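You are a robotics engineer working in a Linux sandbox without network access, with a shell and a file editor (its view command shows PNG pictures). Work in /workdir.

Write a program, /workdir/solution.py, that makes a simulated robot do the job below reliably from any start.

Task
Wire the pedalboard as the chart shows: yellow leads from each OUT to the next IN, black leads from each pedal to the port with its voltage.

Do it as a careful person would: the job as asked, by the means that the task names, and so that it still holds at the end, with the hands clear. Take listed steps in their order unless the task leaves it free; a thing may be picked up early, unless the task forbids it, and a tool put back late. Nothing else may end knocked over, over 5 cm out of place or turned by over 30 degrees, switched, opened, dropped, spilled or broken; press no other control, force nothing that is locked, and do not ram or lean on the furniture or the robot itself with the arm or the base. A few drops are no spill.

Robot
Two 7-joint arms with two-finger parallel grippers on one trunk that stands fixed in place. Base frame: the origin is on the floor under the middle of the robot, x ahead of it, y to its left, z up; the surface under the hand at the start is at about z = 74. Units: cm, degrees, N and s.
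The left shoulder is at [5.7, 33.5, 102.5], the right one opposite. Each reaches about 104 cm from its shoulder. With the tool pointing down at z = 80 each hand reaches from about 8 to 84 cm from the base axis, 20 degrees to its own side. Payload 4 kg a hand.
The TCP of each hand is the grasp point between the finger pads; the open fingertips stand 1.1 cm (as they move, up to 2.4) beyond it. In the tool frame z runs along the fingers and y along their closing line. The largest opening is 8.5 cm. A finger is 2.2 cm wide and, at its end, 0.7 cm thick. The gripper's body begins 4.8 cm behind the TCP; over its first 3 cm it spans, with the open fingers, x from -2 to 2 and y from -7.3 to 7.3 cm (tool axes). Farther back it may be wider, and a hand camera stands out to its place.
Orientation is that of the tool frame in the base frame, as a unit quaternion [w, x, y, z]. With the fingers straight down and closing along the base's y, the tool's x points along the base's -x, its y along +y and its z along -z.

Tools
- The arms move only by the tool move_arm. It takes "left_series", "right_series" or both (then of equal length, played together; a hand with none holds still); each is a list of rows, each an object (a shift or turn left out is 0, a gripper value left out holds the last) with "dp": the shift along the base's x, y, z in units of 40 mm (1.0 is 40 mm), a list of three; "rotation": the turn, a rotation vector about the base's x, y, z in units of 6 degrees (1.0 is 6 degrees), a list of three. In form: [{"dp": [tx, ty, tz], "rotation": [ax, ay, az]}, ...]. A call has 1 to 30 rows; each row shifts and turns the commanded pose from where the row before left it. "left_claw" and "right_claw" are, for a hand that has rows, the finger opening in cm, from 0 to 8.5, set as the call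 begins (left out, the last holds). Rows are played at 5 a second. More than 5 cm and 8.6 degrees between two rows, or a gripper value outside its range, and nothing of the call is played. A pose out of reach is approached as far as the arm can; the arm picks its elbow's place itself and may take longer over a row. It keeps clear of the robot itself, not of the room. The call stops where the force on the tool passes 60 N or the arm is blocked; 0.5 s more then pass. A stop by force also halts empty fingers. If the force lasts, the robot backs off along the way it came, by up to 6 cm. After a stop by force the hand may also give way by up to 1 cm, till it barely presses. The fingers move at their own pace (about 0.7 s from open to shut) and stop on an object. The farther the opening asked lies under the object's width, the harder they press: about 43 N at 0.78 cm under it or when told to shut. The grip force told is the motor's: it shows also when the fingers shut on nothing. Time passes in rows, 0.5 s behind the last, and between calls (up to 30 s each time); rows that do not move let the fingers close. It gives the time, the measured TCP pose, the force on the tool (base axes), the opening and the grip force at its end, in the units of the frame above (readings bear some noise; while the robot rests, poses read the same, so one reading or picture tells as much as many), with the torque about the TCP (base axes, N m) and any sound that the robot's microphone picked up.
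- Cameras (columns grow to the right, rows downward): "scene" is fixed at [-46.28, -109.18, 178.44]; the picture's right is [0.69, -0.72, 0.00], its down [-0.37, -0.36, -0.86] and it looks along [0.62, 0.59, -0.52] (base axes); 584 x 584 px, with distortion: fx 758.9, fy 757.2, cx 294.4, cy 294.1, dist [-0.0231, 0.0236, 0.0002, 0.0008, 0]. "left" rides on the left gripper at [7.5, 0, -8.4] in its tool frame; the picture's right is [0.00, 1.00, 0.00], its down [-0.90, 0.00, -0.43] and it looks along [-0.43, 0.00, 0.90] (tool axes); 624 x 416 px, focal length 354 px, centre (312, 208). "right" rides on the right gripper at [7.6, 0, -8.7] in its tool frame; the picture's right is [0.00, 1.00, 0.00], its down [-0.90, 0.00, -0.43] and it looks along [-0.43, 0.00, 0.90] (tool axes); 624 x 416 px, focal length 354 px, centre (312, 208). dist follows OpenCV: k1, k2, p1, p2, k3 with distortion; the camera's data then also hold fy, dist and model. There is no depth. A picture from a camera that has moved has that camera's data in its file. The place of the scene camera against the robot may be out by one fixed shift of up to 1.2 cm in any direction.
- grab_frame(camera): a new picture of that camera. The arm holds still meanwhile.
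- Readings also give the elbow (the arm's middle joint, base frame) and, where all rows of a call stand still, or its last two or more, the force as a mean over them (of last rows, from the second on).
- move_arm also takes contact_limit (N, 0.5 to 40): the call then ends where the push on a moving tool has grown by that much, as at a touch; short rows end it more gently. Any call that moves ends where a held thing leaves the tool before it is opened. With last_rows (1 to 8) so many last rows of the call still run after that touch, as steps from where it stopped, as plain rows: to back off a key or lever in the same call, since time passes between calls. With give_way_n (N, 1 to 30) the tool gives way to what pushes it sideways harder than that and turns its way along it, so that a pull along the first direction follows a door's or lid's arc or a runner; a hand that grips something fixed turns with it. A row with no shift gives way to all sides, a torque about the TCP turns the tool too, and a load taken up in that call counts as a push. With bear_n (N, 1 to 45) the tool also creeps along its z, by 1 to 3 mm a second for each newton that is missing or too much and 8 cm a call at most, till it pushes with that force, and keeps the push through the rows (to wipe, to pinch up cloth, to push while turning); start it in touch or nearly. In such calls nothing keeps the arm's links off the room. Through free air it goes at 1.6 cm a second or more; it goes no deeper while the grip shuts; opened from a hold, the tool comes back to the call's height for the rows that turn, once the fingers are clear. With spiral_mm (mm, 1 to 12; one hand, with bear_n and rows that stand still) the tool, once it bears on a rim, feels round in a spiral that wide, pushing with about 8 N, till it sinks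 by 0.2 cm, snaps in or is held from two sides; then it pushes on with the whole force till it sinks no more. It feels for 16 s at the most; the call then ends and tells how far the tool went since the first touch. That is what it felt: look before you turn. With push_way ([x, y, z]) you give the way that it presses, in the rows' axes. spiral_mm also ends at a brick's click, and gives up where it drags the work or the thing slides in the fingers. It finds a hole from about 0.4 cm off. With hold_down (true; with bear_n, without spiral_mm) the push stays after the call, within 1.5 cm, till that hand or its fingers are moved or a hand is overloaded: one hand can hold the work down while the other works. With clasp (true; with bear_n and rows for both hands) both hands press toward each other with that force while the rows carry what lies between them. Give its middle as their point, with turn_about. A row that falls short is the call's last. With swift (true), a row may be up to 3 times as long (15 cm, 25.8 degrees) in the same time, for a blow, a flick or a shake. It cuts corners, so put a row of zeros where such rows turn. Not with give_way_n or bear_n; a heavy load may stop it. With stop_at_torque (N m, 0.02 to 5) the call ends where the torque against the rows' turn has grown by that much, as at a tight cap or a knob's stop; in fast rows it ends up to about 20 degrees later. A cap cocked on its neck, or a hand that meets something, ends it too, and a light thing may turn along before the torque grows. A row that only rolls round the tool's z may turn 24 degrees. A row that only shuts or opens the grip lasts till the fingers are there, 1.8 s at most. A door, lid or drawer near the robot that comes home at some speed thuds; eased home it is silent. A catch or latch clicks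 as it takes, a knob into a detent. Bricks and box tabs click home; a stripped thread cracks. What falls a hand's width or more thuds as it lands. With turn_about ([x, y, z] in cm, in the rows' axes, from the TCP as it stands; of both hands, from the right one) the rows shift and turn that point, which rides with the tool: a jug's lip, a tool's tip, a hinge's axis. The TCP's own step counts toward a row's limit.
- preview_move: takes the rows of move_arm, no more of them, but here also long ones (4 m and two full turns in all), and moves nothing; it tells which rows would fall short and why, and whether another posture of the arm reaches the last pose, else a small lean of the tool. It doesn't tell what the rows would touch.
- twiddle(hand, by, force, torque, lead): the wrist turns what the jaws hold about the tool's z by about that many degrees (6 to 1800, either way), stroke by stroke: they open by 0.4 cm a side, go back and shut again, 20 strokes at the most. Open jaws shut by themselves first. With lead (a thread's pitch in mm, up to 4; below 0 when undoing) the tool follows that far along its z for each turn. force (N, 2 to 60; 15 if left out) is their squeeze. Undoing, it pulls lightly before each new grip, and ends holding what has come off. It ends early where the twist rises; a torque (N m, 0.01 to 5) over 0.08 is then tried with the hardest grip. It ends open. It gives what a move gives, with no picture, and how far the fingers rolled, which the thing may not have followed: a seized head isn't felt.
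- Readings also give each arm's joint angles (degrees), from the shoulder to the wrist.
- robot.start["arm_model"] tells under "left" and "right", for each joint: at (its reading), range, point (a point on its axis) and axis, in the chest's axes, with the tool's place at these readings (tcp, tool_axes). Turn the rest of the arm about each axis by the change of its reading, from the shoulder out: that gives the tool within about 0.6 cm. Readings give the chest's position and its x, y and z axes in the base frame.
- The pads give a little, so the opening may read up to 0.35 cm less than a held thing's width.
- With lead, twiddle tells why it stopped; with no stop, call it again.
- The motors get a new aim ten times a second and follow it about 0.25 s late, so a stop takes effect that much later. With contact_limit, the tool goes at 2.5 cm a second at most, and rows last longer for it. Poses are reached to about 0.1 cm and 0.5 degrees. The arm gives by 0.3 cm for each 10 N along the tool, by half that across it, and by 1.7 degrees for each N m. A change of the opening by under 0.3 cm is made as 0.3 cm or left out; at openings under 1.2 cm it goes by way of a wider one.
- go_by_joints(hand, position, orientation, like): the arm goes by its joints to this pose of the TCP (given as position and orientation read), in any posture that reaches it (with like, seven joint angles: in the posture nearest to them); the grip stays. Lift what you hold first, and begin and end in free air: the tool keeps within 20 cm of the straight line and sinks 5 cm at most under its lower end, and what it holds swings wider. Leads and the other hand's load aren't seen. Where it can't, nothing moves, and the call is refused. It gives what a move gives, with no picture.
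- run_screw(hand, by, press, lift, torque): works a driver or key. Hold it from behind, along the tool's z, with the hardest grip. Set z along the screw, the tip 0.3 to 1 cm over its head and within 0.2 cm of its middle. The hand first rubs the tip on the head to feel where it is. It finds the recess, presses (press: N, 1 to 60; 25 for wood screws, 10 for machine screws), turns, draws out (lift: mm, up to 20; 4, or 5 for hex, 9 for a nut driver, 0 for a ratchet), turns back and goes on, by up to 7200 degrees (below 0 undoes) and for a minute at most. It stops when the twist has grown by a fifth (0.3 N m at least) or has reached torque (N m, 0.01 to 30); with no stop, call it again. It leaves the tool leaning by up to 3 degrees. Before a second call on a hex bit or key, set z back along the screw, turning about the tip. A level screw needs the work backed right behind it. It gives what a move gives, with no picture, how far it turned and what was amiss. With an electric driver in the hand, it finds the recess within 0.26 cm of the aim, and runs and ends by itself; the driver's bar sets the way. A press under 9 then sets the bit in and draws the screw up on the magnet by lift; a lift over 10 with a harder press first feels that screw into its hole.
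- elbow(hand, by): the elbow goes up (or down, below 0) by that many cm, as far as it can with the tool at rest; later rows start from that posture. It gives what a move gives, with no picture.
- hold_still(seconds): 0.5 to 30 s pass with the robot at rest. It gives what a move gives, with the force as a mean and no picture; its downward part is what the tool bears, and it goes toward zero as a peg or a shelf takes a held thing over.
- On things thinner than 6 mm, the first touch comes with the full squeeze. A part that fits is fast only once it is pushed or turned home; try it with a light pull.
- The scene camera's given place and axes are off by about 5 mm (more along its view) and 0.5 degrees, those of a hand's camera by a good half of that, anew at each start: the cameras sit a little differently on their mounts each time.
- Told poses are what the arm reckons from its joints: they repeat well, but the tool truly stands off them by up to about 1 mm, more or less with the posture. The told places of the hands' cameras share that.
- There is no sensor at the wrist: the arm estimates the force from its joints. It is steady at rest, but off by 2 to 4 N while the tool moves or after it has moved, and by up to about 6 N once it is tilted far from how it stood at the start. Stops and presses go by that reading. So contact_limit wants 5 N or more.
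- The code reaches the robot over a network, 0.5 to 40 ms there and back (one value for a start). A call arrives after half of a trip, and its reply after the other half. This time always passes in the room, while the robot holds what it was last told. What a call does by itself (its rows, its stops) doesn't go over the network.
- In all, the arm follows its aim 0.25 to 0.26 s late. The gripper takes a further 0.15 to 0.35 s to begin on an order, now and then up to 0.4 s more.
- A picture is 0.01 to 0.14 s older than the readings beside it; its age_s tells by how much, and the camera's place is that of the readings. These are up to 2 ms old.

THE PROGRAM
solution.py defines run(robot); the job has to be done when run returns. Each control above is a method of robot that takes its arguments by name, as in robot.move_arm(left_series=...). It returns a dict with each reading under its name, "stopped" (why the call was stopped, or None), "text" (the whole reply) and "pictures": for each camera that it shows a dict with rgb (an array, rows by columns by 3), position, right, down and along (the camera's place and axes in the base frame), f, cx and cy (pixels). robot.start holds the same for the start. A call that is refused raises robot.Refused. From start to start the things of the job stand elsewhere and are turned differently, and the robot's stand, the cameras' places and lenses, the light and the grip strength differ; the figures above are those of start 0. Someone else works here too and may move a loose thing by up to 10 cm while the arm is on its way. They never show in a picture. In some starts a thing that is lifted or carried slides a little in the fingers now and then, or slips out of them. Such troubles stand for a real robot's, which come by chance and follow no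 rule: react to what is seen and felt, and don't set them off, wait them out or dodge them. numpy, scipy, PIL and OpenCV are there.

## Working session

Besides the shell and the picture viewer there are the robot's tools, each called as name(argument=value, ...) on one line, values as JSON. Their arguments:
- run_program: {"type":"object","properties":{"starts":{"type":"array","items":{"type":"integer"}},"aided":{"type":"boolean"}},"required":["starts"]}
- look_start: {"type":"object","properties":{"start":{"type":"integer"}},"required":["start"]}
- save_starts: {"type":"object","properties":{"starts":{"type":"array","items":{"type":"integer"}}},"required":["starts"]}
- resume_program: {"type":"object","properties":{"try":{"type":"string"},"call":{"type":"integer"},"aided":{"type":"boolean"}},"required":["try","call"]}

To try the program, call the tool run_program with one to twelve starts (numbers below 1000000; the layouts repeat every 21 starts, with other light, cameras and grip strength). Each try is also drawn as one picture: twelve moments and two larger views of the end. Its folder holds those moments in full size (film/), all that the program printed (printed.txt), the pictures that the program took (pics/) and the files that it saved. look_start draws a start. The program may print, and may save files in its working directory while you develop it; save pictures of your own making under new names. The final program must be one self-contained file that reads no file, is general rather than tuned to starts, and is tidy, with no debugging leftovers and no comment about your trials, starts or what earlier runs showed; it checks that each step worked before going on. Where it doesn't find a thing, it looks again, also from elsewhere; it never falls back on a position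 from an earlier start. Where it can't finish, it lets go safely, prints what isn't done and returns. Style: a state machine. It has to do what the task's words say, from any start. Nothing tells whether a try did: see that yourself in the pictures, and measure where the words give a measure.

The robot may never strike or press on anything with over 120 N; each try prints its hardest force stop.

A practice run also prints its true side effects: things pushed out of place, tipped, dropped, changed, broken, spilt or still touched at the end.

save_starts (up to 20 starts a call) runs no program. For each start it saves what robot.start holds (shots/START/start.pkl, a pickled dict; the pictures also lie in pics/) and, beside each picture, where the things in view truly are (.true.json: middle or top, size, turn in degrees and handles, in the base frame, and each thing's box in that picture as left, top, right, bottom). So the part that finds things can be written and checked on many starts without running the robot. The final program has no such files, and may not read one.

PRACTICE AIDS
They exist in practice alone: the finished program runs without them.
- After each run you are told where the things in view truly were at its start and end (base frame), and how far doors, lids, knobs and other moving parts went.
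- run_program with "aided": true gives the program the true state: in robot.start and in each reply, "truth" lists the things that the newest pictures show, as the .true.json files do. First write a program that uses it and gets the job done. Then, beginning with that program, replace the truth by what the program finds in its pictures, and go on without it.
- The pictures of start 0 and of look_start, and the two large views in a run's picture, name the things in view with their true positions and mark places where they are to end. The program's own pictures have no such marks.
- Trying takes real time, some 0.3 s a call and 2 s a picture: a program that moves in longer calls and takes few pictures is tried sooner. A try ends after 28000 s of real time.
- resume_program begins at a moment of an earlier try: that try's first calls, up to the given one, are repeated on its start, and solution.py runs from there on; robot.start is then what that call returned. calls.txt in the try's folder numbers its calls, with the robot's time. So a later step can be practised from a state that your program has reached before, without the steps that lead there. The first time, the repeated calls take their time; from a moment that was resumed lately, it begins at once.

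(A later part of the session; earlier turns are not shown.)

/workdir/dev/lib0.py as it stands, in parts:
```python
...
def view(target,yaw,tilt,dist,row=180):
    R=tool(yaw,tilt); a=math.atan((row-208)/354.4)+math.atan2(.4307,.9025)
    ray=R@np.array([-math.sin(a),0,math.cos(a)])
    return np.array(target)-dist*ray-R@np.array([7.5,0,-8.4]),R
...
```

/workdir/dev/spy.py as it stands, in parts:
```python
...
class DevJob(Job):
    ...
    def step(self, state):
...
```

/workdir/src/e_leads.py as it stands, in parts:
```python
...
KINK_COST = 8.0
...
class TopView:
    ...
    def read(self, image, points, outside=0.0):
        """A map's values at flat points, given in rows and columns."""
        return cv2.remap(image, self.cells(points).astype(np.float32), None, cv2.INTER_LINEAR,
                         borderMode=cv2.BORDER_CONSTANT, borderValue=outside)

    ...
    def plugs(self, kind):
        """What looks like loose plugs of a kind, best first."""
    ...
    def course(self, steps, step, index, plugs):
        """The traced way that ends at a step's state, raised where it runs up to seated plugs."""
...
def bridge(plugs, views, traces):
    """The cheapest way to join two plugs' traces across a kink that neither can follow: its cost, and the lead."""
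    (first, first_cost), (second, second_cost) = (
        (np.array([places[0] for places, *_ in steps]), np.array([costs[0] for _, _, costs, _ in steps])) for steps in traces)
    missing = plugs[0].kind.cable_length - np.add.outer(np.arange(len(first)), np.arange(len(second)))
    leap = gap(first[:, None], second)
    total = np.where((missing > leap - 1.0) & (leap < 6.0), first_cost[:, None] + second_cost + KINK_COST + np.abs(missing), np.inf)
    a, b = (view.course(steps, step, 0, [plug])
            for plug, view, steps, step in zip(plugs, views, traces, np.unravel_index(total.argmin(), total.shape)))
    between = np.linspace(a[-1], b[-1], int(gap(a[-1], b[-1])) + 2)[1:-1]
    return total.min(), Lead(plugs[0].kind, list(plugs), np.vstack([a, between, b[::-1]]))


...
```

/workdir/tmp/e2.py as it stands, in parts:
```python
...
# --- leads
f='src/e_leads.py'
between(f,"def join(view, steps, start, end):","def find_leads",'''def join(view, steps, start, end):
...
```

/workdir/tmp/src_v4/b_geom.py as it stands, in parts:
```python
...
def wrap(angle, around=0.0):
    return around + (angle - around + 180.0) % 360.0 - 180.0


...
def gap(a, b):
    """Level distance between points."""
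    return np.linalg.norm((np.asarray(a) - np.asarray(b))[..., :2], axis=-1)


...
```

View /workdir/tmp/v.png

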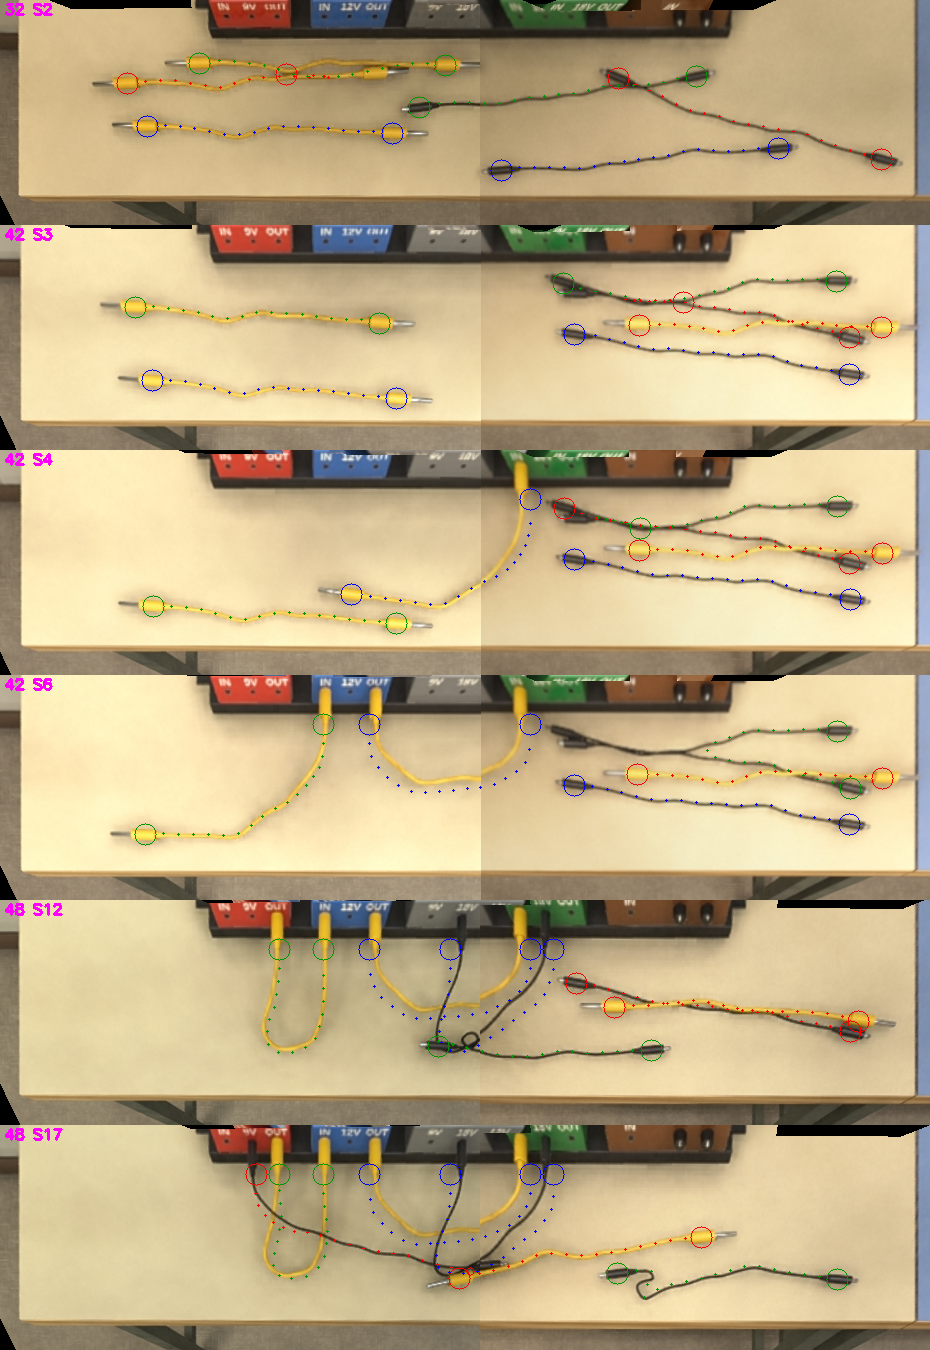

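```bash
cd /workdir; cat tmp/ed.py; python3 - <<'EOF'
import re
p='src/e_leads.py'; s=open(p).read()
old=s[s.index('    (first, first_cost), (second, second_cost) = ('):s.index('    a, b = (view.course(steps, step, 0, [plug])')]
new='''    (first, first_way, first_cost), (second, second_way, second_cost) = (
        [np.array([step[part][0] for step in steps]) for part in range(3)] for steps in traces)
    missing = plugs[0].kind.cable_length - np.add.outer(np.arange(len(first)), np.arange(len(second)))
    leap, bend = gap(first[:, None], second), wrap(first_way[:, None] - second_way - 180.0)
    total = np.where((missing > leap - 1.0) & (leap < 6.0),
                     first_cost[:, None] + second_cost + KINK_COST + np.abs(missing) + (bend / 35.0) ** 2, np.inf)
'''
s=s.replace(old,new); open(p,'w').write(s)
EOF
python3 dev/build.py dev/spy.py; python3 tmp/t_show.py 019_start32:2 019_start42:3,4,6 019_start48:12,17
```

```text
def sub(f,a,b):
    f='/workdir/'+f; s=open(f).read(); assert s.count(a)==1,(f,a,s.count(a)); open(f,'w').write(s.replace(a,b))
def between(f,a,b,new):
    f='/workdir/'+f; s=open(f).read(); assert s.count(a)==1,(f,a,s.count(a)); i=s.index(a); j=s.index(b,i+1) if b else len(s); open(f,'w').write(s[:i]+new+s[j:])
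019_start32 2 yellow [([-12.0, 40.0], 0.98), ([-13.0, 8.0], 0.98)] 29
019_start32 2 yellow [([-5.0, 10.0], 0.87), ([-6.0, 43.0], 0.98)] 29
019_start32 2 yellow [([-4.0, 1.0], 0.98), ([-3.0, 33.0], 0.98)] 29
019_start32 2 black [([-18.0, -7.0], 0.96), ([-15.0, -44.0], 0.96)] 33
019_start32 2 black [([-5.0, -33.0], 0.96), ([-9.0, 4.0], 0.96)] 33
019_start32 2 black [([-5.0, -23.0], 0.89), ([-16.0, -58.0], 0.96)] 33
019_start42 3 yellow [([-16.0, 39.0], 0.96), ([-18.0, 6.0], 0.96)] 29
019_start42 3 yellow [([-8.0, 8.0], 0.98), ([-6.0, 41.0], 0.97)] 29
019_start42 3 yellow [([-9.0, -59.0], 0.96), ([-8.0, -26.0], 0.97)] 29
019_start42 3 black [([-10.0, -18.0], 0.96), ([-15.0, -54.0], 0.94)] 33
019_start42 3 black [([-3.0, -53.0], 0.95), ([-3.0, -16.0], 0.81)] 33
019_start42 3 black [([-4.0, -18.0], 0.8), ([-10.0, -54.0], 0.91)] 33
019_start42 4 yellow [([-14.0, 12.0], 0.97), ([-2.0, -12.0], 1.0)] 31
019_start42 4 yellow [([-16.0, 39.0], 0.97), ([-18.0, 6.0], 0.94)] 29
019_start42 4 yellow [([-9.0, -59.0], 0.97), ([-8.0, -26.0], 0.97)] 29
019_start42 4 black [([-10.0, -18.0], 0.96), ([-15.0, -54.0], 0.95)] 33
019_start42 4 black [([-3.0, -16.0], 0.82), ([-2.0, -53.0], 0.95)] 33
019_start42 4 black [([-10.0, -54.0], 0.89), ([-3.0, -18.0], 0.0)] 33
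019_start42 6 yellow [([-2.0, 10.0], 1.0), ([-2.0, -12.0], 1.0)] 32
019_start42 6 yellow [([-16.0, 40.0], 0.97), ([-2.0, 16.0], 1.0)] 31
019_start42 6 yellow [([-9.0, -59.0], 0.97), ([-8.0, -26.0], 0.97)] 29
019_start42 6 black [([-10.0, -18.0], 0.95), ([-15.0, -54.0], 0.95)] 33
019_start42 6 black [([-3.0, -53.0], 0.95), ([-3.0, -16.0], 0.0)] 33
019_start42 6 black [([-10.0, -54.0], 0.89), ([-3.0, -18.0], 0.0)] 33
019_start48 12 yellow [([-2.0, -5.0], 1.0), ([-2.0, 17.0], 1.0)] 32
019_start48 12 yellow [([-2.0, 29.0], 1.0), ([-2.0, 23.0], 1.0)] 32
019_start48 12 yellow [([-9.0, -16.0], 0.97), ([-11.0, -49.0], 0.97)] 29
019_start48 12 black [([-2.0, 6.0], 1.0), ([-2.0, -8.0], 1.0)] 35
019_start48 12 black [([-15.0, -21.0], 0.95), ([-14.0, 8.0], 0.83)] 34
019_start48 12 black [([-6.0, -11.0], 0.93), ([-13.0, -47.0], 0.8)] 33
019_start48 17 yellow [([-2.0, -5.0], 1.0), ([-2.0, 17.0], 1.0)] 32
019_start48 17 yellow [([-2.0, 23.0], 1.0), ([-2.0, 29.0], 1.0)] 33
019_start48 17 yellow [([-10.0, -28.0], 0.97), ([-15.0, 5.0], 0.96)] 29
019_start48 17 black [([-2.0, 6.0], 1.0), ([-2.0, -8.0], 1.0)] 35
019_start48 17 black [([-15.0, -16.0], 0.94), ([-16.0, -46.0], 0.94)] 30
019_start48 17 black [([-2.0, 32.0], 1.0), ([-15.0, 3.0], 0.0)] 33
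```

View /workdir/tmp/v.png

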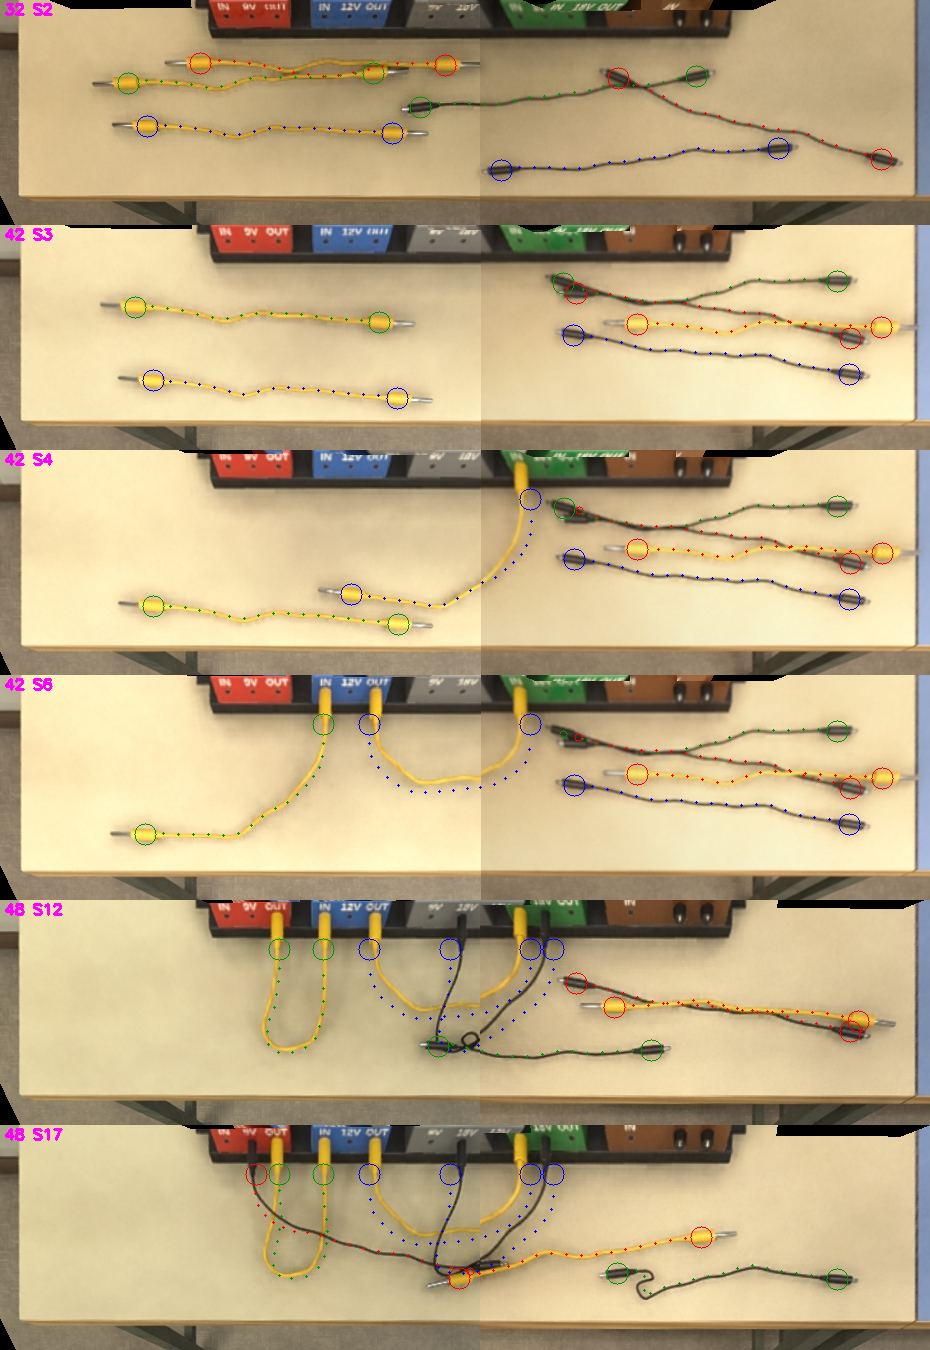

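```bash
cd /workdir; (python3 tmp/psim.py 0 1 2 3 4 5 6 7 8 9 > tmp/ps_a.txt 2>&1 &); python3 tmp/psim.py 10 11 12 13 14 15 16 17 18 19 20 > tmp/ps_b.txt 2>&1; sleep 10; cat tmp/ps_a.txt tmp/ps_b.txt | cut -c1-200
```

```text
0 21 open 0 cable 2 
1 18 open 0 cable 0 
2 17 open 0 cable 0 
3 14 open 0 cable 0 
4 18 open 0 cable 0 
5 18 open 0 cable 0 
6 23 open 0 cable 4 
7 16 open 0 cable 1 
8 16 open 0 cable 0 
9 18 open 0 cable 2 
10 18 open 0 cable 0 
11 20 open 0 cable 1 
12 18 open 0 cable 0 
13 18 open 0 cable 3 
14 19 open 0 cable 1 
15 18 open 0 cable 1 
16 21 open 0 cable 1 
17 17 open 0 cable 0 
18 21 open 0 cable 4 
19 17 open 0 cable 0 
20 19 open 0 cable 2 
```

run_program(starts=[69,55,45,53,63,60,58,62,43,46,56,57], aided=true)

```text
start 69: the program ran to its end; ended at 981 s after 503 calls; force stops 0; side effects: pb lead a on the floor; pb lead b on the floor; picture: runs/020_start69/film.png
truly, at the start (base frame, cm): patch lead middle [26.6, 51.4, 74.4]; patch plug middle [14.7, 64.0, 74.7], turned 43.0 degrees; patch plug middle [38.5, 38.8, 74.7], turned 43.0 degrees; patch lead middle [33.6, 50.6, 74.4]; patch plug middle [21.5, 63.0, 74.7], turned 44.0 degrees; patch plug middle [45.8, 38.2, 74.7], turned 44.0 degrees; patch lead middle [37.0, 59.1, 74.4]; patch plug middle [24.4, 71.1, 74.7], turned 46.0 degrees; patch plug middle [49.5, 47.1, 74.7], turned 46.0 degrees; power lead middle [73.2, 17.9, 74.3]; power plug middle [60.3, 31.3, 74.6], turned 44.0 degrees; power plug middle [86.0, 4.5, 74.6], turned 44.0 degrees; power lead middle [57.9, 18.5, 74.3]; power plug middle [46.4, 33.1, 74.6], turned 39.0 degrees; power plug middle [69.9, 4.3, 74.6], turned 44.0 degrees; power lead middle [60.5, 16.6, 74.4]
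truly, at the end (base frame, cm): patch lead middle [33.6, 51.8, 76.7]; patch plug middle [38.9, 60.5, 78.1], turned -45.0 degrees; patch plug middle [43.0, 56.4, 78.1], turned 135.0 degrees; patch lead middle [49.3, 39.0, 77.2]; patch plug middle [47.4, 52.0, 78.1], turned -45.0 degrees; patch plug middle [62.5, 36.9, 78.1], turned 135.0 degrees; patch lead middle [42.3, 22.2, 0.7]; patch plug middle [45.0, 5.6, 0.7], turned 11.0 degrees; patch plug middle [33.4, 30.6, 0.7], turned 91.0 degrees; power lead middle [52.0, 32.4, 76.5]; power plug middle [54.2, 43.7, 78.1], turned -45.0 degrees; power plug middle [63.9, 33.9, 78.1], turned 135.0 degrees; power lead middle [37.9, 47.9, 77.1]; power plug middle [36.0, 61.9, 78.1], turned -42.0 degrees; power plug middle [51.5, 46.4, 78.1], turned 135.0 degrees; power lead middle [44.4, 40.5, 76.7]
Not done: yellow lead between green OUT and brown IN.
moves 23 setbacks 1 plugged 10 open 1 sim 981 wall 1763

start 55: the program ran to its end; ended at 1025 s after 551 calls; force stops 0; side effects: none; picture: runs/020_start55/film.png
truly, at the start (base frame, cm): patch lead middle [54.4, 14.4, 74.4]; patch plug middle [54.5, 31.8, 74.7], turned 0.0 degrees; patch plug middle [54.3, -2.9, 74.7], turned 0.0 degrees; patch lead middle [68.3, 16.9, 74.4]; patch plug middle [68.4, 34.3, 74.7], turned 0.0 degrees; patch plug middle [68.2, -0.4, 74.7], turned 0.0 degrees; patch lead middle [61.1, 15.6, 74.4]; patch plug middle [60.3, 32.9, 74.7], turned 2.0 degrees; patch plug middle [61.8, -1.8, 74.7], turned 2.0 degrees; power lead middle [54.2, -29.7, 74.3]; power plug middle [54.8, -11.2, 74.6], turned -2.0 degrees; power plug middle [53.6, -48.3, 74.6], turned -2.0 degrees; power lead middle [62.3, -40.0, 74.3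]; power plug middle [58.1, -21.9, 74.6], turned 13.0 degrees; power plug middle [66.4, -58.1, 74.6], turned 13.0 degrees; power lead middle [63.2, -25.8, 74.3]
truly, at the end (base frame, cm): patch lead middle [60.3, 12.1, 76.8]; patch plug middle [70.2, 15.3, 78.1], turned -90.0 degrees; patch plug middle [70.2, 9.5, 78.1], turned 90.0 degrees; patch lead middle [60.4, -28.0, 77.7]; patch plug middle [70.2, -24.3, 78.1], turned 86.0 degrees; patch plug middle [70.2, -31.6, 78.1], turned -89.0 degrees; patch lead middle [62.5, -7.3, 76.9]; patch plug middle [70.2, 3.3, 78.1], turned -90.0 degrees; patch plug middle [70.2, -18.1, 78.1], turned 89.0 degrees; power lead middle [60.8, 7.6, 77.0]; power plug middle [69.2, 18.4, 78.1], turned -90.0 degrees; power plug middle [69.2, -3.6, 78.1], turned 90.0 degrees; power lead middle [60.0, -2.9, 76.5]; power plug middle [69.2, 6.4, 78.1], turned -90.0 degrees; power plug middle [69.2, -11.2, 78.0], turned 90.0 degrees; power lead middle [59.7, -13.5, 76.3]
moves 27 setbacks 0 plugged 12 open 0 sim 1025 wall 1824

start 45: the program ran to its end; ended at 687 s after 378 calls; force stops 0; side effects: none; picture: runs/020_start45/film.png
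truly, at the start (base frame, cm): patch lead middle [54.3, 18.0, 74.4]; patch plug middle [54.7, 35.3, 74.7], turned -1.0 degrees; patch plug middle [54.0, 0.6, 74.7], turned -1.0 degrees; patch lead middle [58.4, 11.6, 74.4]; patch plug middle [58.2, 29.0, 74.7], turned 0.0 degrees; patch plug middle [58.5, -5.7, 74.7], turned 0.0 degrees; patch lead middle [65.2, 4.9, 74.4]; patch plug middle [63.6, 22.2, 74.7], turned 5.0 degrees; patch plug middle [66.8, -12.4, 74.7], turned 5.0 degrees; power lead middle [54.0, -31.2, 74.3]; power plug middle [53.3, -12.6, 74.6], turned 2.0 degrees; power plug middle [54.6, -49.7, 74.6], turned 2.0 degrees; power lead middle [57.3, -33.6, 74.3]; power plug middle [57.0, -15.1, 74.6], turned 1.0 degrees; power plug middle [57.6, -52.2, 74.6], turned 1.0 degrees; power lead middle [63.6, -35.0, 74.3]
truly, at the end (base frame, cm): patch lead middle [60.4, 13.1, 76.8]; patch plug middle [70.2, 15.3, 78.1], turned -90.0 degrees; patch plug middle [70.2, 9.5, 78.1], turned 90.0 degrees; patch lead middle [62.5, -7.3, 77.1]; patch plug middle [70.2, 3.3, 78.1], turned -90.0 degrees; patch plug middle [70.2, -18.1, 78.1], turned 90.0 degrees; patch lead middle [60.4, -27.5, 77.0]; patch plug middle [70.2, -24.3, 78.1], turned -90.0 degrees; patch plug middle [70.2, -31.6, 78.1], turned 90.0 degrees; power lead middle [60.8, 7.7, 77.2]; power plug middle [69.2, 18.4, 78.1], turned -90.0 degrees; power plug middle [69.2, -3.6, 78.1], turned 90.0 degrees; power lead middle [60.0, -2.0, 76.9]; power plug middle [69.2, 6.4, 78.1], turned -90.0 degrees; power plug middle [69.2, -11.2, 78.0], turned 90.0 degrees; power lead middle [59.6, -13.9, 76.5]
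moves 17 setbacks 0 plugged 12 open 0 sim 687 wall 1249

start 53: the program ran to its end; ended at 1327 s after 720 calls; force stops 0; side effects: none; picture: runs/020_start53/film.png
truly, at the start (base frame, cm): patch lead middle [67.2, 19.5, 74.4]; patch plug middle [67.2, 36.9, 74.7], turned 1.0 degrees; patch plug middle [66.9, 2.1, 74.7], turned 0.0 degrees; patch lead middle [58.4, 26.5, 74.4]; patch plug middle [58.9, 43.8, 74.7], turned -2.0 degrees; patch plug middle [58.0, 9.2, 74.7], turned -2.0 degrees; patch lead middle [65.1, 29.1, 74.4]; patch plug middle [64.5, 46.4, 74.7], turned 2.0 degrees; patch plug middle [65.9, 11.7, 74.7], turned 4.0 degrees; power lead middle [54.5, -22.7, 74.3]; power plug middle [53.1, -4.2, 74.6], turned 4.0 degrees; power plug middle [55.9, -41.2, 74.6], turned 4.0 degrees; power lead middle [63.3, -11.5, 74.3]; power plug middle [61.4, 7.0, 74.6], turned 7.0 degrees; power plug middle [65.5, -29.9, 74.6], turned 8.0 degrees; power lead middle [67.7, -26.2, 74.3]
truly, at the end (base frame, cm): patch lead middle [60.4, -17.6, 77.0]; patch plug middle [70.2, -14.3, 78.1], turned -90.0 degrees; patch plug middle [70.2, -21.6, 78.1], turned 91.0 degrees; patch lead middle [60.4, 23.1, 76.7]; patch plug middle [70.2, 25.3, 78.1], turned -90.0 degrees; patch plug middle [70.2, 19.5, 78.1], turned 90.0 degrees; patch lead middle [62.4, 2.3, 77.2]; patch plug middle [70.2, 13.3, 78.1], turned -90.0 degrees; patch plug middle [70.2, -8.1, 78.1], turned 90.0 degrees; power lead middle [60.0, 7.9, 76.7]; power plug middle [69.2, 16.4, 78.0], turned -91.0 degrees; power plug middle [69.2, -1.2, 78.0], turned 90.0 degrees; power lead middle [61.1, 17.8, 77.1]; power plug middle [69.2, 28.4, 78.0], turned -91.0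 degrees; power plug middle [69.2, 6.4, 78.0], turned 91.0 degrees; power lead middle [59.7, -4.0, 76.3]
moves 38 setbacks 14 plugged 12 open 0 sim 1327 wall 2648

start 63: the program ran to its end; ended at 1251 s after 632 calls; force stops 0; side effects: none; picture: runs/020_start63/film.png
truly, at the start (base frame, cm): patch lead middle [53.7, 21.0, 74.4]; patch plug middle [55.0, 38.3, 74.7], turned -4.0 degrees; patch plug middle [52.5, 3.7, 74.7], turned -4.0 degrees; patch lead middle [68.0, 26.3, 74.4]; patch plug middle [68.9, 43.6, 74.7], turned -3.0 degrees; patch plug middle [67.1, 8.9, 74.7], turned -3.0 degrees; patch lead middle [63.7, 23.3, 74.4]; patch plug middle [64.8, 40.6, 74.7], turned -4.0 degrees; patch plug middle [62.6, 6.0, 74.7], turned -4.0 degrees; power lead middle [67.6, -20.1, 74.3]; power plug middle [66.8, -1.7, 74.5], turned 0.0 degrees; power plug middle [65.9, -38.2, 74.6], turned -19.0 degrees; power lead middle [68.5, -35.3, 74.3]; power plug middle [68.8, -16.8, 74.6], turned 1.0 degrees; power plug middle [68.2, -53.9, 74.5], turned -1.0 degrees; power lead middle [62.8, -23.7, 74.3]
truly, at the end (base frame, cm): patch lead middle [60.4, 18.1, 76.8]; patch plug middle [70.2, 20.3, 78.1], turned -90.0 degrees; patch plug middle [70.2, 14.5, 78.1], turned 90.0 degrees; patch lead middle [60.4, -22.5, 77.1]; patch plug middle [70.2, -19.3, 78.1], turned -90.0 degrees; patch plug middle [70.2, -26.6, 78.1], turned 90.0 degrees; patch lead middle [62.5, -2.3, 77.0]; patch plug middle [70.2, 8.3, 78.1], turned -90.0 degrees; patch plug middle [70.2, -13.1, 78.1], turned 89.0 degrees; power lead middle [60.0, 2.2, 76.6]; power plug middle [69.2, 11.3, 78.1], turned -88.0 degrees; power plug middle [69.2, -6.2, 78.1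], turned 90.0 degrees; power lead middle [59.6, -8.7, 76.5]; power plug middle [69.2, -2.4, 78.1], turned -91.0 degrees; power plug middle [69.2, -16.2, 78.0], turned 93.0 degrees; power lead middle [60.8, 12.8, 77.2]
moves 28 setbacks 1 plugged 12 open 0 sim 1251 wall 2435

start 60: the program ran to its end; ended at 867 s after 468 calls; force stops 0; side effects: none; picture: runs/020_start60/film.png
truly, at the start (base frame, cm): patch lead middle [66.4, 20.2, 74.7]; patch plug middle [63.3, 37.3, 74.7], turned -169.0 degrees; patch plug middle [69.2, 3.1, 74.7], turned -172.0 degrees; patch lead middle [64.3, 20.3, 74.6]; patch plug middle [69.0, 37.0, 74.7], turned -10.0 degrees; patch plug middle [57.1, 4.5, 74.7], turned -27.0 degrees; patch lead middle [61.0, 16.2, 74.4]; patch plug middle [58.2, 33.3, 74.7], turned 5.0 degrees; patch plug middle [64.5, -0.8, 74.7], turned 11.0 degrees; power lead middle [55.1, -24.9, 74.3]; power plug middle [54.1, -6.4, 74.6], turned 3.0 degrees; power plug middle [56.1, -43.5, 74.6], turned 3.0 degrees; power lead middle [59.4, -29.1, 74.3]; power plug middle [58.7, -10.5, 74.6], turned 2.0 degrees; power plug middle [60.1, -47.6, 74.6], turned 2.0 degrees; power lead middle [65.2, -38.5, 74.3]
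truly, at the end (base frame, cm): patch lead middle [60.4, -27.6, 77.0]; patch plug middle [70.2, -24.3, 78.1], turned -90.0 degrees; patch plug middle [70.2, -31.6, 78.1], turned 90.0 degrees; patch lead middle [60.4, 13.1, 76.7]; patch plug middle [70.2, 15.3, 78.1], turned -90.0 degrees; patch plug middle [70.2, 9.5, 78.1], turned 90.0 degrees; patch lead middle [62.5, -7.3, 77.1]; patch plug middle [70.2, 3.3, 78.1], turned -90.0 degrees; patch plug middle [70.2, -18.1, 78.1], turned 90.0 degrees; power lead middle [60.8, 7.7, 77.1]; power plug middle [69.2, 18.4, 78.0], turned -89.0 degrees; power plug middle [69.2, -3.6, 78.1], turned 90.0 degrees; power lead middle [60.0, -2.5, 76.7]; power plug middle [69.2, 6.4, 78.1], turned -90.0 degrees; power plug middle [69.2, -11.2, 78.1], turned 90.0 degrees; power lead middle [59.6, -14.0, 76.4]
moves 22 setbacks 1 plugged 12 open 0 sim 867 wall 1604

start 58: the program ran to its end; ended at 1374 s after 727 calls; force stops 1, the hardest at 75 N; side effects: none; picture: runs/020_start58/film.png
truly, at the start (base frame, cm): patch lead middle [67.9, 23.8, 74.4]; patch plug middle [67.4, 41.1, 74.7], turned -1.0 degrees; patch plug middle [69.8, 6.5, 74.7], turned 8.0 degrees; patch lead middle [57.5, 12.3, 74.4]; patch plug middle [57.2, 29.7, 74.7], turned 1.0 degrees; patch plug middle [58.0, -5.0, 74.7], turned 1.0 degrees; patch lead middle [65.5, 9.0, 74.4]; patch plug middle [64.4, 26.3, 74.7], turned 4.0 degrees; patch plug middle [66.9, -8.3, 74.7], turned 5.0 degrees; power lead middle [64.9, -43.3, 74.4]; power plug middle [65.8, -24.8, 74.5], turned -2.0 degrees; power plug middle [63.8, -61.8, 74.5], turned -3.0 degrees; power lead middle [60.0, -31.3, 74.3]; power plug middle [59.3,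 -12.7, 74.6], turned 2.0 degrees; power plug middle [60.6, -49.8, 74.6], turned 2.0 degrees; power lead middle [63.7, -35.0, 74.3]
truly, at the end (base frame, cm): patch lead middle [60.2, 12.1, 77.3]; patch plug middle [70.2, 15.3, 78.1], turned 90.0 degrees; patch plug middle [70.2, 9.5, 78.1], turned -90.0 degrees; patch lead middle [62.2, -7.4, 77.4]; patch plug middle [70.2, 3.3, 78.1], turned -90.0 degrees; patch plug middle [70.2, -18.1, 78.1], turned 90.0 degrees; patch lead middle [60.4, -27.5, 77.0]; patch plug middle [70.2, -24.3, 78.1], turned -90.0 degrees; patch plug middle [70.2, -31.6, 78.1], turned 90.0 degrees; power lead middle [60.9, 7.8, 77.4]; power plug middle [69.2, 18.4, 78.1], turned -89.0 degrees; power plug middle [69.2, -3.6, 78.0], turned 91.0 degrees; power lead middle [59.5, -13.7, 77.4]; power plug middle [69.2, -7.4, 78.1], turned -90.0 degrees; power plug middle [69.2, -21.2, 78.0], turned 90.0 degrees; power lead middle [59.9, -2.9, 77.4]
moves 41 setbacks 14 plugged 12 open 0 sim 1374 wall 2672

start 62: the program ran to its end; ended at 1235 s after 668 calls; force stops 0; side effects: none; picture: runs/020_start62/film.png
truly, at the start (base frame, cm): patch lead middle [53.9, 17.3, 74.4]; patch plug middle [53.6, 34.6, 74.7], turned 1.0 degrees; patch plug middle [54.1, -0.1, 74.7], turned 1.0 degrees; patch lead middle [59.0, 15.5, 74.4]; patch plug middle [59.8, 32.9, 74.7], turned -3.0 degrees; patch plug middle [58.1, -1.8, 74.7], turned -3.0 degrees; patch lead middle [65.2, 13.2, 74.4]; patch plug middle [64.3, 30.5, 74.7], turned 3.0 degrees; patch plug middle [66.2, -4.2, 74.7], turned 3.0 degrees; power lead middle [56.0, -30.8, 74.3]; power plug middle [56.2, -12.2, 74.6], turned -1.0 degrees; power plug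 middle [55.8, -49.3, 74.6], turned -1.0 degrees; power lead middle [69.4, -37.9, 74.3]; power plug middle [68.3, -19.3, 74.6], turned 4.0 degrees; power plug middle [70.7, -56.4, 74.6], turned 4.0 degrees; power lead middle [61.9, -32.4, 74.3]
truly, at the end (base frame, cm): patch lead middle [60.4, 13.1, 76.7]; patch plug middle [70.2, 15.3, 78.1], turned -90.0 degrees; patch plug middle [70.2, 9.5, 78.1], turned 90.0 degrees; patch lead middle [62.4, -7.3, 77.1]; patch plug middle [70.2, 3.3, 78.1], turned -90.0 degrees; patch plug middle [70.2, -18.1, 78.1], turned 90.0 degrees; patch lead middle [60.4, -27.6, 77.1]; patch plug middle [70.2, -24.3, 78.1], turned -90.0 degrees; patch plug middle [70.2, -31.6, 78.1], turned 90.0 degrees; power lead middle [60.8, 7.7, 77.1]; power plug middle [69.2, 18.4, 78.1], turned -90.0 degrees; power plug middle [69.2, -3.6, 78.1], turned 90.0 degrees; power lead middle [59.6, -13.9, 76.6]; power plug middle [69.2, -7.4, 78.1], turned -90.0 degrees; power plug middle [69.2, -21.2, 78.1], turned 90.0 degrees; power lead middle [60.0, -2.0, 76.8]
moves 40 setbacks 17 plugged 12 open 0 sim 1235 wall 2118

start 43: the program ran to its end; ended at 1064 s after 554 calls; force stops 0; side effects: none; picture: runs/020_start43/film.png
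truly, at the start (base frame, cm): patch lead middle [68.3, 5.5, 74.4]; patch plug middle [69.2, 22.9, 74.7], turned -3.0 degrees; patch plug middle [66.9, -11.7, 74.7], turned -8.0 degrees; patch lead middle [64.5, 16.8, 74.8]; patch plug middle [67.3, 33.8, 74.7], turned -15.0 degrees; patch plug middle [64.9, -0.6, 74.7], turned 7.0 degrees; patch lead middle [59.4, 15.2, 74.4]; patch plug middle [57.1, 32.4, 74.7], turned 8.0 degrees; patch plug middle [61.7, -2.0, 74.7], turned 8.0 degrees; power lead middle [60.8, -38.5, 74.3]; power plug middle [65.4, -20.5, 74.5], turned -15.0 degrees; power plug middle [54.8, -56.1, 74.5], turned -21.0 degrees; power lead middle [58.7, -29.2, 74.5]; power plug middle [56.5, -10.9, 74.5], turned 3.0 degrees; power plug middle [61.7, -47.5, 74.6], turned 6.0 degrees; power lead middle [57.3, -29.8, 74.3]
truly, at the end (base frame, cm): patch lead middle [60.3, -28.6, 77.6]; patch plug middle [70.2, -24.3, 78.1], turned 90.0 degrees; patch plug middle [70.2, -31.6, 78.1], turned -89.0 degrees; patch lead middle [60.4, 13.1, 76.6]; patch plug middle [70.2, 15.3, 78.1], turned -90.0 degrees; patch plug middle [70.2, 9.5, 78.1], turned 90.0 degrees; patch lead middle [62.4, -7.3, 77.1]; patch plug middle [70.2, 3.3, 78.1], turned -90.0 degrees; patch plug middle [70.2, -18.1, 78.1], turned 89.0 degrees; power lead middle [59.9, -2.3, 76.8]; power plug middle [69.2, 6.4, 78.1], turned -90.0 degrees; power plug middle [69.2, -11.2, 78.0], turned 90.0 degrees; power lead middle [60.8, 7.7, 77.0]; power plug middle [69.2, 18.4, 78.1], turned -90.0 degrees; power plug middle [69.2, -3.6, 78.0], turned 91.0 degrees; power lead middle [59.8, -14.7, 76.3]
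moves 27 setbacks 3 plugged 12 open 0 sim 1064 wall 1954

start 46: the program ran to its end; ended at 847 s after 459 calls; force stops 0; side effects: none; picture: runs/020_start46/film.png
truly, at the start (base frame, cm): patch lead middle [54.0, 14.7, 74.4]; patch plug middle [53.8, 32.1, 74.7], turned 1.0 degrees; patch plug middle [54.3, -2.6, 74.7], turned 1.0 degrees; patch lead middle [59.6, 16.3, 74.4]; patch plug middle [59.8, 33.7, 74.7], turned -1.0 degrees; patch plug middle [59.3, -1.0, 74.7], turned -1.0 degrees; patch lead middle [65.9, 16.7, 74.4]; patch plug middle [68.1, 33.9, 74.7], turned -7.0 degrees; patch plug middle [63.7, -0.5, 74.7], turned -7.0 degrees; power lead middle [55.6, -30.6, 74.3]; power plug middle [54.9, -12.0, 74.6], turned 2.0 degrees; power plug middle [56.2, -49.1, 74.6], turned 2.0 degrees; power lead middle [63.4, -38.1, 74.4]; power plug middle [67.8, -20.1, 74.5], turned -6.0 degrees; power plug middle [58.4, -56.0, 74.5], turned -13.0 degrees; power lead middle [63.6, -33.6, 74.3]
truly, at the end (base frame, cm): patch lead middle [60.4, 13.1, 76.8]; patch plug middle [70.2, 15.3, 78.1], turned -90.0 degrees; patch plug middle [70.2, 9.5, 78.1], turned 90.0 degrees; patch lead middle [60.4, -27.6, 77.0]; patch plug middle [70.2, -24.3, 78.1], turned -90.0 degrees; patch plug middle [70.2, -31.6, 78.1], turned 90.0 degrees; patch lead middle [62.5, -7.3, 77.0]; patch plug middle [70.2, 3.3, 78.1], turned -90.0 degrees; patch plug middle [70.2, -18.1, 78.1], turned 90.0 degrees; power lead middle [60.8, 7.8, 77.1]; power plug middle [69.2, 18.4, 78.0], turned -90.0 degrees; power plug middle [69.2, -3.6, 78.1], turned 90.0 degrees; power lead middle [59.5, -14.2, 76.4]; power plug middle [69.1, -7.4, 78.0], turned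 -90.0 degrees; power plug middle [69.2, -21.2, 78.1], turned 90.0 degrees; power lead middle [59.9, -2.6, 76.7]
moves 22 setbacks 0 plugged 12 open 0 sim 847 wall 1582

start 56: the program ran to its end; ended at 827 s after 454 calls; force stops 0; side effects: none; picture: runs/020_start56/film.png
truly, at the start (base frame, cm): patch lead middle [60.6, 27.6, 74.4]; patch plug middle [55.5, 44.1, 74.7], turned 16.0 degrees; patch plug middle [66.8, 11.4, 74.7], turned 22.0 degrees; patch lead middle [59.0, 17.3, 74.4]; patch plug middle [61.2, 34.4, 74.7], turned -9.0 degrees; patch plug middle [58.0, -0.1, 74.7], turned -1.0 degrees; patch lead middle [64.9, 18.7, 74.4]; patch plug middle [65.8, 36.0, 74.7], turned -3.0 degrees; patch plug middle [64.0, 1.3, 74.7], turned -3.0 degrees; power lead middle [55.4, -22.4, 74.3]; power plug middle [54.9, -3.8, 74.6], turned 2.0 degrees; power plug middle [55.9, -41.0, 74.6], turned 2.0 degrees; power lead middle [64.9, -34.3, 74.3]; power plug middle [67.5, -15.9, 74.6], turned -8.0 degrees; power plug middle [62.2, -52.7, 74.6], turned -8.0 degrees; power lead middle [63.6, -26.4, 74.3]
truly, at the end (base frame, cm): patch lead middle [60.3, 17.1, 77.1]; patch plug middle [70.2, 20.3, 78.1], turned 89.0 degrees; patch plug middle [70.2, 14.5, 78.1], turned -90.0 degrees; patch lead middle [60.4, -22.6, 77.0]; patch plug middle [70.2, -19.3, 78.1], turned -90.0 degrees; patch plug middle [70.2, -26.6, 78.1], turned 91.0 degrees; patch lead middle [62.5, -2.3, 77.1]; patch plug middle [70.2, 8.3, 78.1], turned -90.0 degrees; patch plug middle [70.2, -13.1, 78.1], turned 90.0 degrees; power lead middle [60.8, 12.9, 77.3]; power plug middle [69.2, 23.4, 78.1], turned -90.0 degrees; power plug middle [69.2,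 1.4, 78.1], turned 90.0 degrees; power lead middle [59.7, -8.8, 76.6]; power plug middle [69.2, -2.4, 78.1], turned -90.0 degrees; power plug middle [69.2, -16.2, 78.1], turned 90.0 degrees; power lead middle [60.0, 3.0, 76.9]
moves 21 setbacks 1 plugged 12 open 0 sim 826 wall 1448

start 57: the program ran to its end; ended at 818 s after 425 calls; force stops 0; side effects: none; picture: runs/020_start57/film.png
truly, at the start (base frame, cm): patch lead middle [68.5, 12.3, 74.4]; patch plug middle [66.9, 29.5, 74.7], turned 4.0 degrees; patch plug middle [70.0, -5.0, 74.7], turned 3.0 degrees; patch lead middle [57.0, 6.0, 74.4]; patch plug middle [54.3, 23.1, 74.7], turned 9.0 degrees; patch plug middle [59.7, -11.2, 74.7], turned 9.0 degrees; patch lead middle [66.3, 1.5, 74.4]; patch plug middle [69.1, 18.6, 74.7], turned -12.0 degrees; patch plug middle [64.3, -15.8, 74.7], turned -5.0 degrees; power lead middle [57.8, -50.4, 74.3]; power plug middle [56.8, -31.8, 74.6], turned 3.0 degrees; power plug middle [58.7, -68.9, 74.6], turned 3.0 degrees; power lead middle [58.6, -39.9, 74.3]; power plug middle [57.2, -21.4, 74.6], turned 4.0 degrees; power plug middle [60.0, -58.4, 74.6], turned 4.0 degrees; power lead middle [66.1, -33.5, 74.3]
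truly, at the end (base frame, cm): patch lead middle [60.4, 3.1, 76.8]; patch plug middle [70.2, 5.3, 78.1], turned -90.0 degrees; patch plug middle [70.2, -0.5, 78.1], turned 90.0 degrees; patch lead middle [62.5, -17.3, 77.1]; patch plug middle [70.2, -6.7, 78.1], turned -90.0 degrees; patch plug middle [70.2, -28.1, 78.1], turned 90.0 degrees; patch lead middle [60.4, -37.6, 77.0]; patch plug middle [70.2, -34.3, 78.1], turned -90.0 degrees; patch plug middle [70.2, -41.6, 78.1], turned 90.0 degrees; power lead middle [60.8, -2.3, 77.1]; power plug middle [69.2, 8.4, 78.1], turned -90.0 degrees; power plug middle [69.2, -13.6, 78.1], turned 90.0 degrees; power lead middle [59.6, -23.9, 76.5]; power plug middle [69.2, -17.4, 78.0], turned -90.0 degrees; power plug middle [69.2, -31.2, 78.1], turned 90.0 degrees; power lead middle [60.0, -12.0, 76.9]
moves 21 setbacks 2 plugged 12 open 0 sim 818 wall 1424
```

```bash
cd /workdir; python3 tmp/br.py 020_start69 020_start53 | cut -c1-220
```

```text
== 020_start69
1 lB(-7,-39,y-91)t-44T>(-14,-42,y-101) | 2 lY(-11,15,y-91)t12>greenIN | 3 lY(-15,53,y89)>(-8,65,y78) | 4 lY(-14,25,y84)t20>blueOUT | 5 lY(-15,33,y-104)t12>blueIN | 6 lY(-14,52,y83)t12>redOUT | 7 lB(-15,10,y84)t12>red9V |
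== 020_start53
1 rB(0,-45,y-78)>(-15,-56,y-102) | 2 rY(-4,3,y-90)R>(-10,-54,y-93) | 3 lY(-7,8,y-89)t20>greenIN rock | 4 lY(-12,42,y88)>(-10,55,y87) | 5 lY(-10,17,y80)t28>blueOUT rock ? | 6 lY(-12,23,y-93)t12>blueIN rock rock rock !SEAT
```

```bash
cd /workdir; python3 tmp/br.py 020_start58 020_start62 | cut -c1-220
```

```text
== 020_start58
1 rB(-10,-43,y-88)>(-15,-55,y-95) | 2 rB(-4,-46,y-78)t-12>(-10,-53,y-94) | 3 rY(-4,-0,y-84)R>(-12,-58,y-92) | 4 rY(-13,3,y-89)t12>greenIN rock | 5 lY(-3,47,y89)>(-9,52,y102) | 6 lY(-17,13,y91)t12>blueOUT spi | 7 lYc(-4,3
== 020_start62
1 rB(-10,-42,y-93)>(-13,-52,y-97) | 2 rB(-0,-48,y-85)>(-9,-53,y-99) | 3 rY(-5,6,y-87)R>(-7,-56,y-90) | 4 rY(-13,8,y-93)t12>greenIN | 5 lY(-17,43,y91)>(-16,55,y90) | 6 lY(-15,15,y86)t12>blueOUT | 7 lY(-17,22,y-92)t12>blue
```

```bash
cd /workdir; python3 tmp/br.py 020_start69 020_start53 020_start58 020_start62
```

```text
== 020_start69
1 lB(-7,-39,y-91)t-44T>(-14,-42,y-101) | 2 lY(-11,15,y-91)t12>greenIN | 3 lY(-15,53,y89)>(-8,65,y78) | 4 lY(-14,25,y84)t20>blueOUT | 5 lY(-15,33,y-104)t12>blueIN | 6 lY(-14,52,y83)t12>redOUT | 7 lB(-15,10,y84)t12>red9V | 8 lB(-15,7,y-96)R>(-18,8,y-107) !GRASP | 9 lBc(-11,-16,y-91)>(-14,-18,y-89) | 10 lB(-13,-27,y-79)t24>(-16,-37,y-93) | 11 lB(-16,7,y-99)t12>grey9V | 12 lB(-15,-1,y81)t12>blue12V | 13 lY(-3,51,y92)>(-10,63,y101) | 14 lY(-10,63,y101)>(-15,62,y109) | 15 lYc(-14,58,y102)>(-10,59,y101) | 16 lYc(-9,57,y90)>(-13,56,y110) | 17 lYc(-12,52,y109)>(-7,54,y109) | 18 lB(-15,-5,y-87)t12>grey12V | 19 lB(-6,-6,y79)t12>grey18V | 20 lB(-14,-18,y-87)t12>green18V | 21 lYc(-5,40,y-72)t12>(-15,-20,y-92) THUD ? ?
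== 020_start53
1 rB(0,-45,y-78)>(-15,-56,y-102) | 2 rY(-4,3,y-90)R>(-10,-54,y-93) | 3 lY(-7,8,y-89)t20>greenIN rock | 4 lY(-12,42,y88)>(-10,55,y87) | 5 lY(-10,17,y80)t28>blueOUT rock ? | 6 lY(-12,23,y-93)t12>blueIN rock rock rock !SEAT ? | 7 lY@(-3,19,y0)t12>blueIN ? | 8 lY(-16,43,y89)t12>redOUT ? | 9 lBc(-9,2,y93)>(-14,-3,y107) !GRASP ? | 10 lBc(-9,-2,y93)>(-12,-8,y107) !LOOK ? | 11 rBc(-9,2,y87)>(-14,-2,y106) !GRASP ? | 12 rBc(-9,-2,y91)>(-12,-7,y107) !CARRY | 13 lB(-9,7,y93)t12>red9V !LOOK | 14 lB(-9,6,y93)t20>red9V !LOOK | 15 lB(-9,7,y93)t6>red9V !LOOK | 16 lB(-9,7,y92)t12>red9V !LOOK | 17 lB(-9,7,y92)t20>red9V !LOOK | 18 lBc(-9,3,y87)t12>(-14,4,y104) !LOOK | 19 lB(-9,7,y91)t6>red9V !LOOK | 20 lBc(-9,-2,y85)t-12>(-13,-1,y104) | 21 lB(-7,5,y62)t-12>(-16,18,y104) | 22 lB(-16,17,y87)t12>red9V | 23 rBc(-7,-12,y80)>(-13,-11,y91) | 24 lB@(-2,28,y0)t12>(-15,49,y96) POP | 25 lB(-10,13,y-92)t12>grey9V !WITHDRAW | 26 lB(-15,4,y-90)t20>grey9V | 27 lB(-15,34,y61)t12>red9V | 28 lB(-18,-5,y94)t12>blue12V !WITHDRAW | 29 lB(-16,8,y-91)t12>grey12V | 30 lB(-16,28,y94)t-24>(-18,19,y113) | 31 lB(-19,20,y78)t20>blue12V | 32 rB(-13,-6,y102)t20>grey18V | 33 rYc(-15,-33,y102)>(-8,-34,y102) | 34 rB(-13,-27,y-87)t12>green18V | 35 rY(-11,-21,y107)t20>greenOUT | 36 rY(-18,-38,y-95)t20>brownIN
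== 020_start58
1 rB(-10,-43,y-88)>(-15,-55,y-95) | 2 rB(-4,-46,y-78)t-12>(-10,-53,y-94) | 3 rY(-4,-0,y-84)R>(-12,-58,y-92) | 4 rY(-13,3,y-89)t12>greenIN rock | 5 lY(-3,47,y89)>(-9,52,y102) | 6 lY(-17,13,y91)t12>blueOUT spi | 7 lYc(-4,32,y-79)>(-9,31,y-79) | 8 lY(-5,19,y-70)t12>blueIN | 9 lY(-16,40,y88)t12>redOUT | 10 rB(-7,-55,y-93)>(-7,-58,y-93) | 11 rB(-7,-17,y95)t12>(-15,26,y93) | 12 lB(-15,26,y99)t12>red9V !WITHDRAW | 13 rBc(-11,-14,y-87)>(-6,-17,y-106) | 14 lB(-16,29,y69)>(-15,44,y92) | 15 rB(-11,-12,y-84)t-12>(-9,-52,y-95) | 16 lB(-10,8,y74)t20>red9V !GRASP | 17 lB(-10,8,y74)t12>red9V !GRASP | 18 lB(-10,8,y74)t6>red9V !GRASP | 19 lB(-10,8,y74)t20>red9V !GRASP | 20 lB(-10,8,y74)t12>red9V !GRASP | 21 rB(-10,-28,y-109)>(-9,-58,y-89) !LOOK | 22 lB(-10,8,y74)t6>red9V !GRASP | 23 rB(-10,-28,y-109)t12>(-16,-47,y-97) !LOOK | 24 rB(-10,-28,y-109)t-12>(-10,-50,y-90) !GRASP | 25 lB(-10,8,y73)t20>red9V !GRASP | 26 lB(-10,8,y73)t12>red9V !GRASP | 27 rB(-10,-28,y-107)t24>(-18,-52,y-97) | 28 rY(-11,-55,y-87)t-12>(-10,-58,y-88) | 29 rB(-8,-17,y58)>(-12,11,y93) | 30 lB(-12,11,y82)t6>red9V | 31 rB(-11,-4,y-83)t12>grey9V !CARRY STOP !UNHOOK | 32 rB(-13,-3,y-104)t-44>(-16,-4,y-103) | 33 lB(-17,-3,y-100)t20>grey9V | 34 rB(-11,-11,y92)t20>blue12V | 35 rB(-14,-17,y-92)t12>grey12V | 36 rB(-12,-18,y83)t12>grey18V | 37 rB(-16,-29,y-91)t12>green18V | 38 rY(-11,-25,y90)t20>greenOUT | 39 rY(-16,-41,y-88)t20>brownIN
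== 020_start62
1 rB(-10,-42,y-93)>(-13,-52,y-97) | 2 rB(-0,-48,y-85)>(-9,-53,y-99) | 3 rY(-5,6,y-87)R>(-7,-56,y-90) | 4 rY(-13,8,y-93)t12>greenIN | 5 lY(-17,43,y91)>(-16,55,y90) | 6 lY(-15,15,y86)t12>blueOUT | 7 lY(-17,22,y-92)t12>blueIN | 8 lY(-19,42,y100)t12>redOUT | 9 lB(-14,-3,y90)>(-16,2,y92) | 10 lB(-16,3,y90)t12>red9V | 11 rB(-15,-2,y-88)t12>grey9V | 12 rB(-9,-15,y84)t20>blue12V | 13 rB(-14,-14,y-88)t12>grey12V | 14 rB(-9,-53,y-100)>(-16,-56,y-110) !GRASP | 15 rBc(-8,-49,y-100)>(-13,-50,y-108) !GRASP | 16 rB(-9,-53,y-99)t12>(-12,-56,y-103) !GRASP | 17 rBc(-8,-49,y-101)t12>(-13,-50,y-108) !GRASP | 18 rB(-8,-53,y-97)t-12>(-16,-56,y-110) !GRASP | 19 rB(-9,-53,y-99)t24>(-12,-56,y-103) !GRASP | 20 rBc(-6,-47,y-107)t-12>(-13,-48,y-108) !GRASP | 21 rB(-9,-53,y-106)t-24>(-16,-56,y-110) !GRASP | 22 rB(-9,-53,y-108)>(-12,-56,y-103) !GRASP | 23 rB(-9,-54,y-115)t-34T>(-16,-56,y-110) !GRASP | 24 rB(-9,-53,y-115)t-44T>(-16,-56,y-110) !GRASP | 25 rB(-9,-54,y-114)t12T>(-12,-56,y-103) !GRASP | 26 rB(-9,-54,y-114)t-12T>(-12,-56,y-103) !GRASP | 27 rB(-9,-54,y-114)t24T>(-16,-56,y-110) !GRASP | 28 rB(-9,-53,y-114)t-24T>(-12,-56,y-103) !GRASP | 29 rB(-9,-54,y-114)T>(-16,-56,y-110) !GRASP | 30 rB(-9,-53,y-113)t-34T>(-16,-56,y-110) | 31 rBc(-5,-28,y64)t-34T>(-11,-25,y81) !LOOK | 32 rBc(-6,-30,y69)t24>(-15,-29,y88) | 33 rBc(-6,-30,y66)t24>(-11,-30,y78) | 34 rB(-6,-22,y64)t12>grey18V | 35 rYc(-8,-46,y-87)>(-15,-46,y-88) | 36 rB(-12,-28,y-86)t12>green18V | 37 rY(-16,-20,y90)t20>greenOUT | 38 rY(-18,-38,y-97)t20>brownIN
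```

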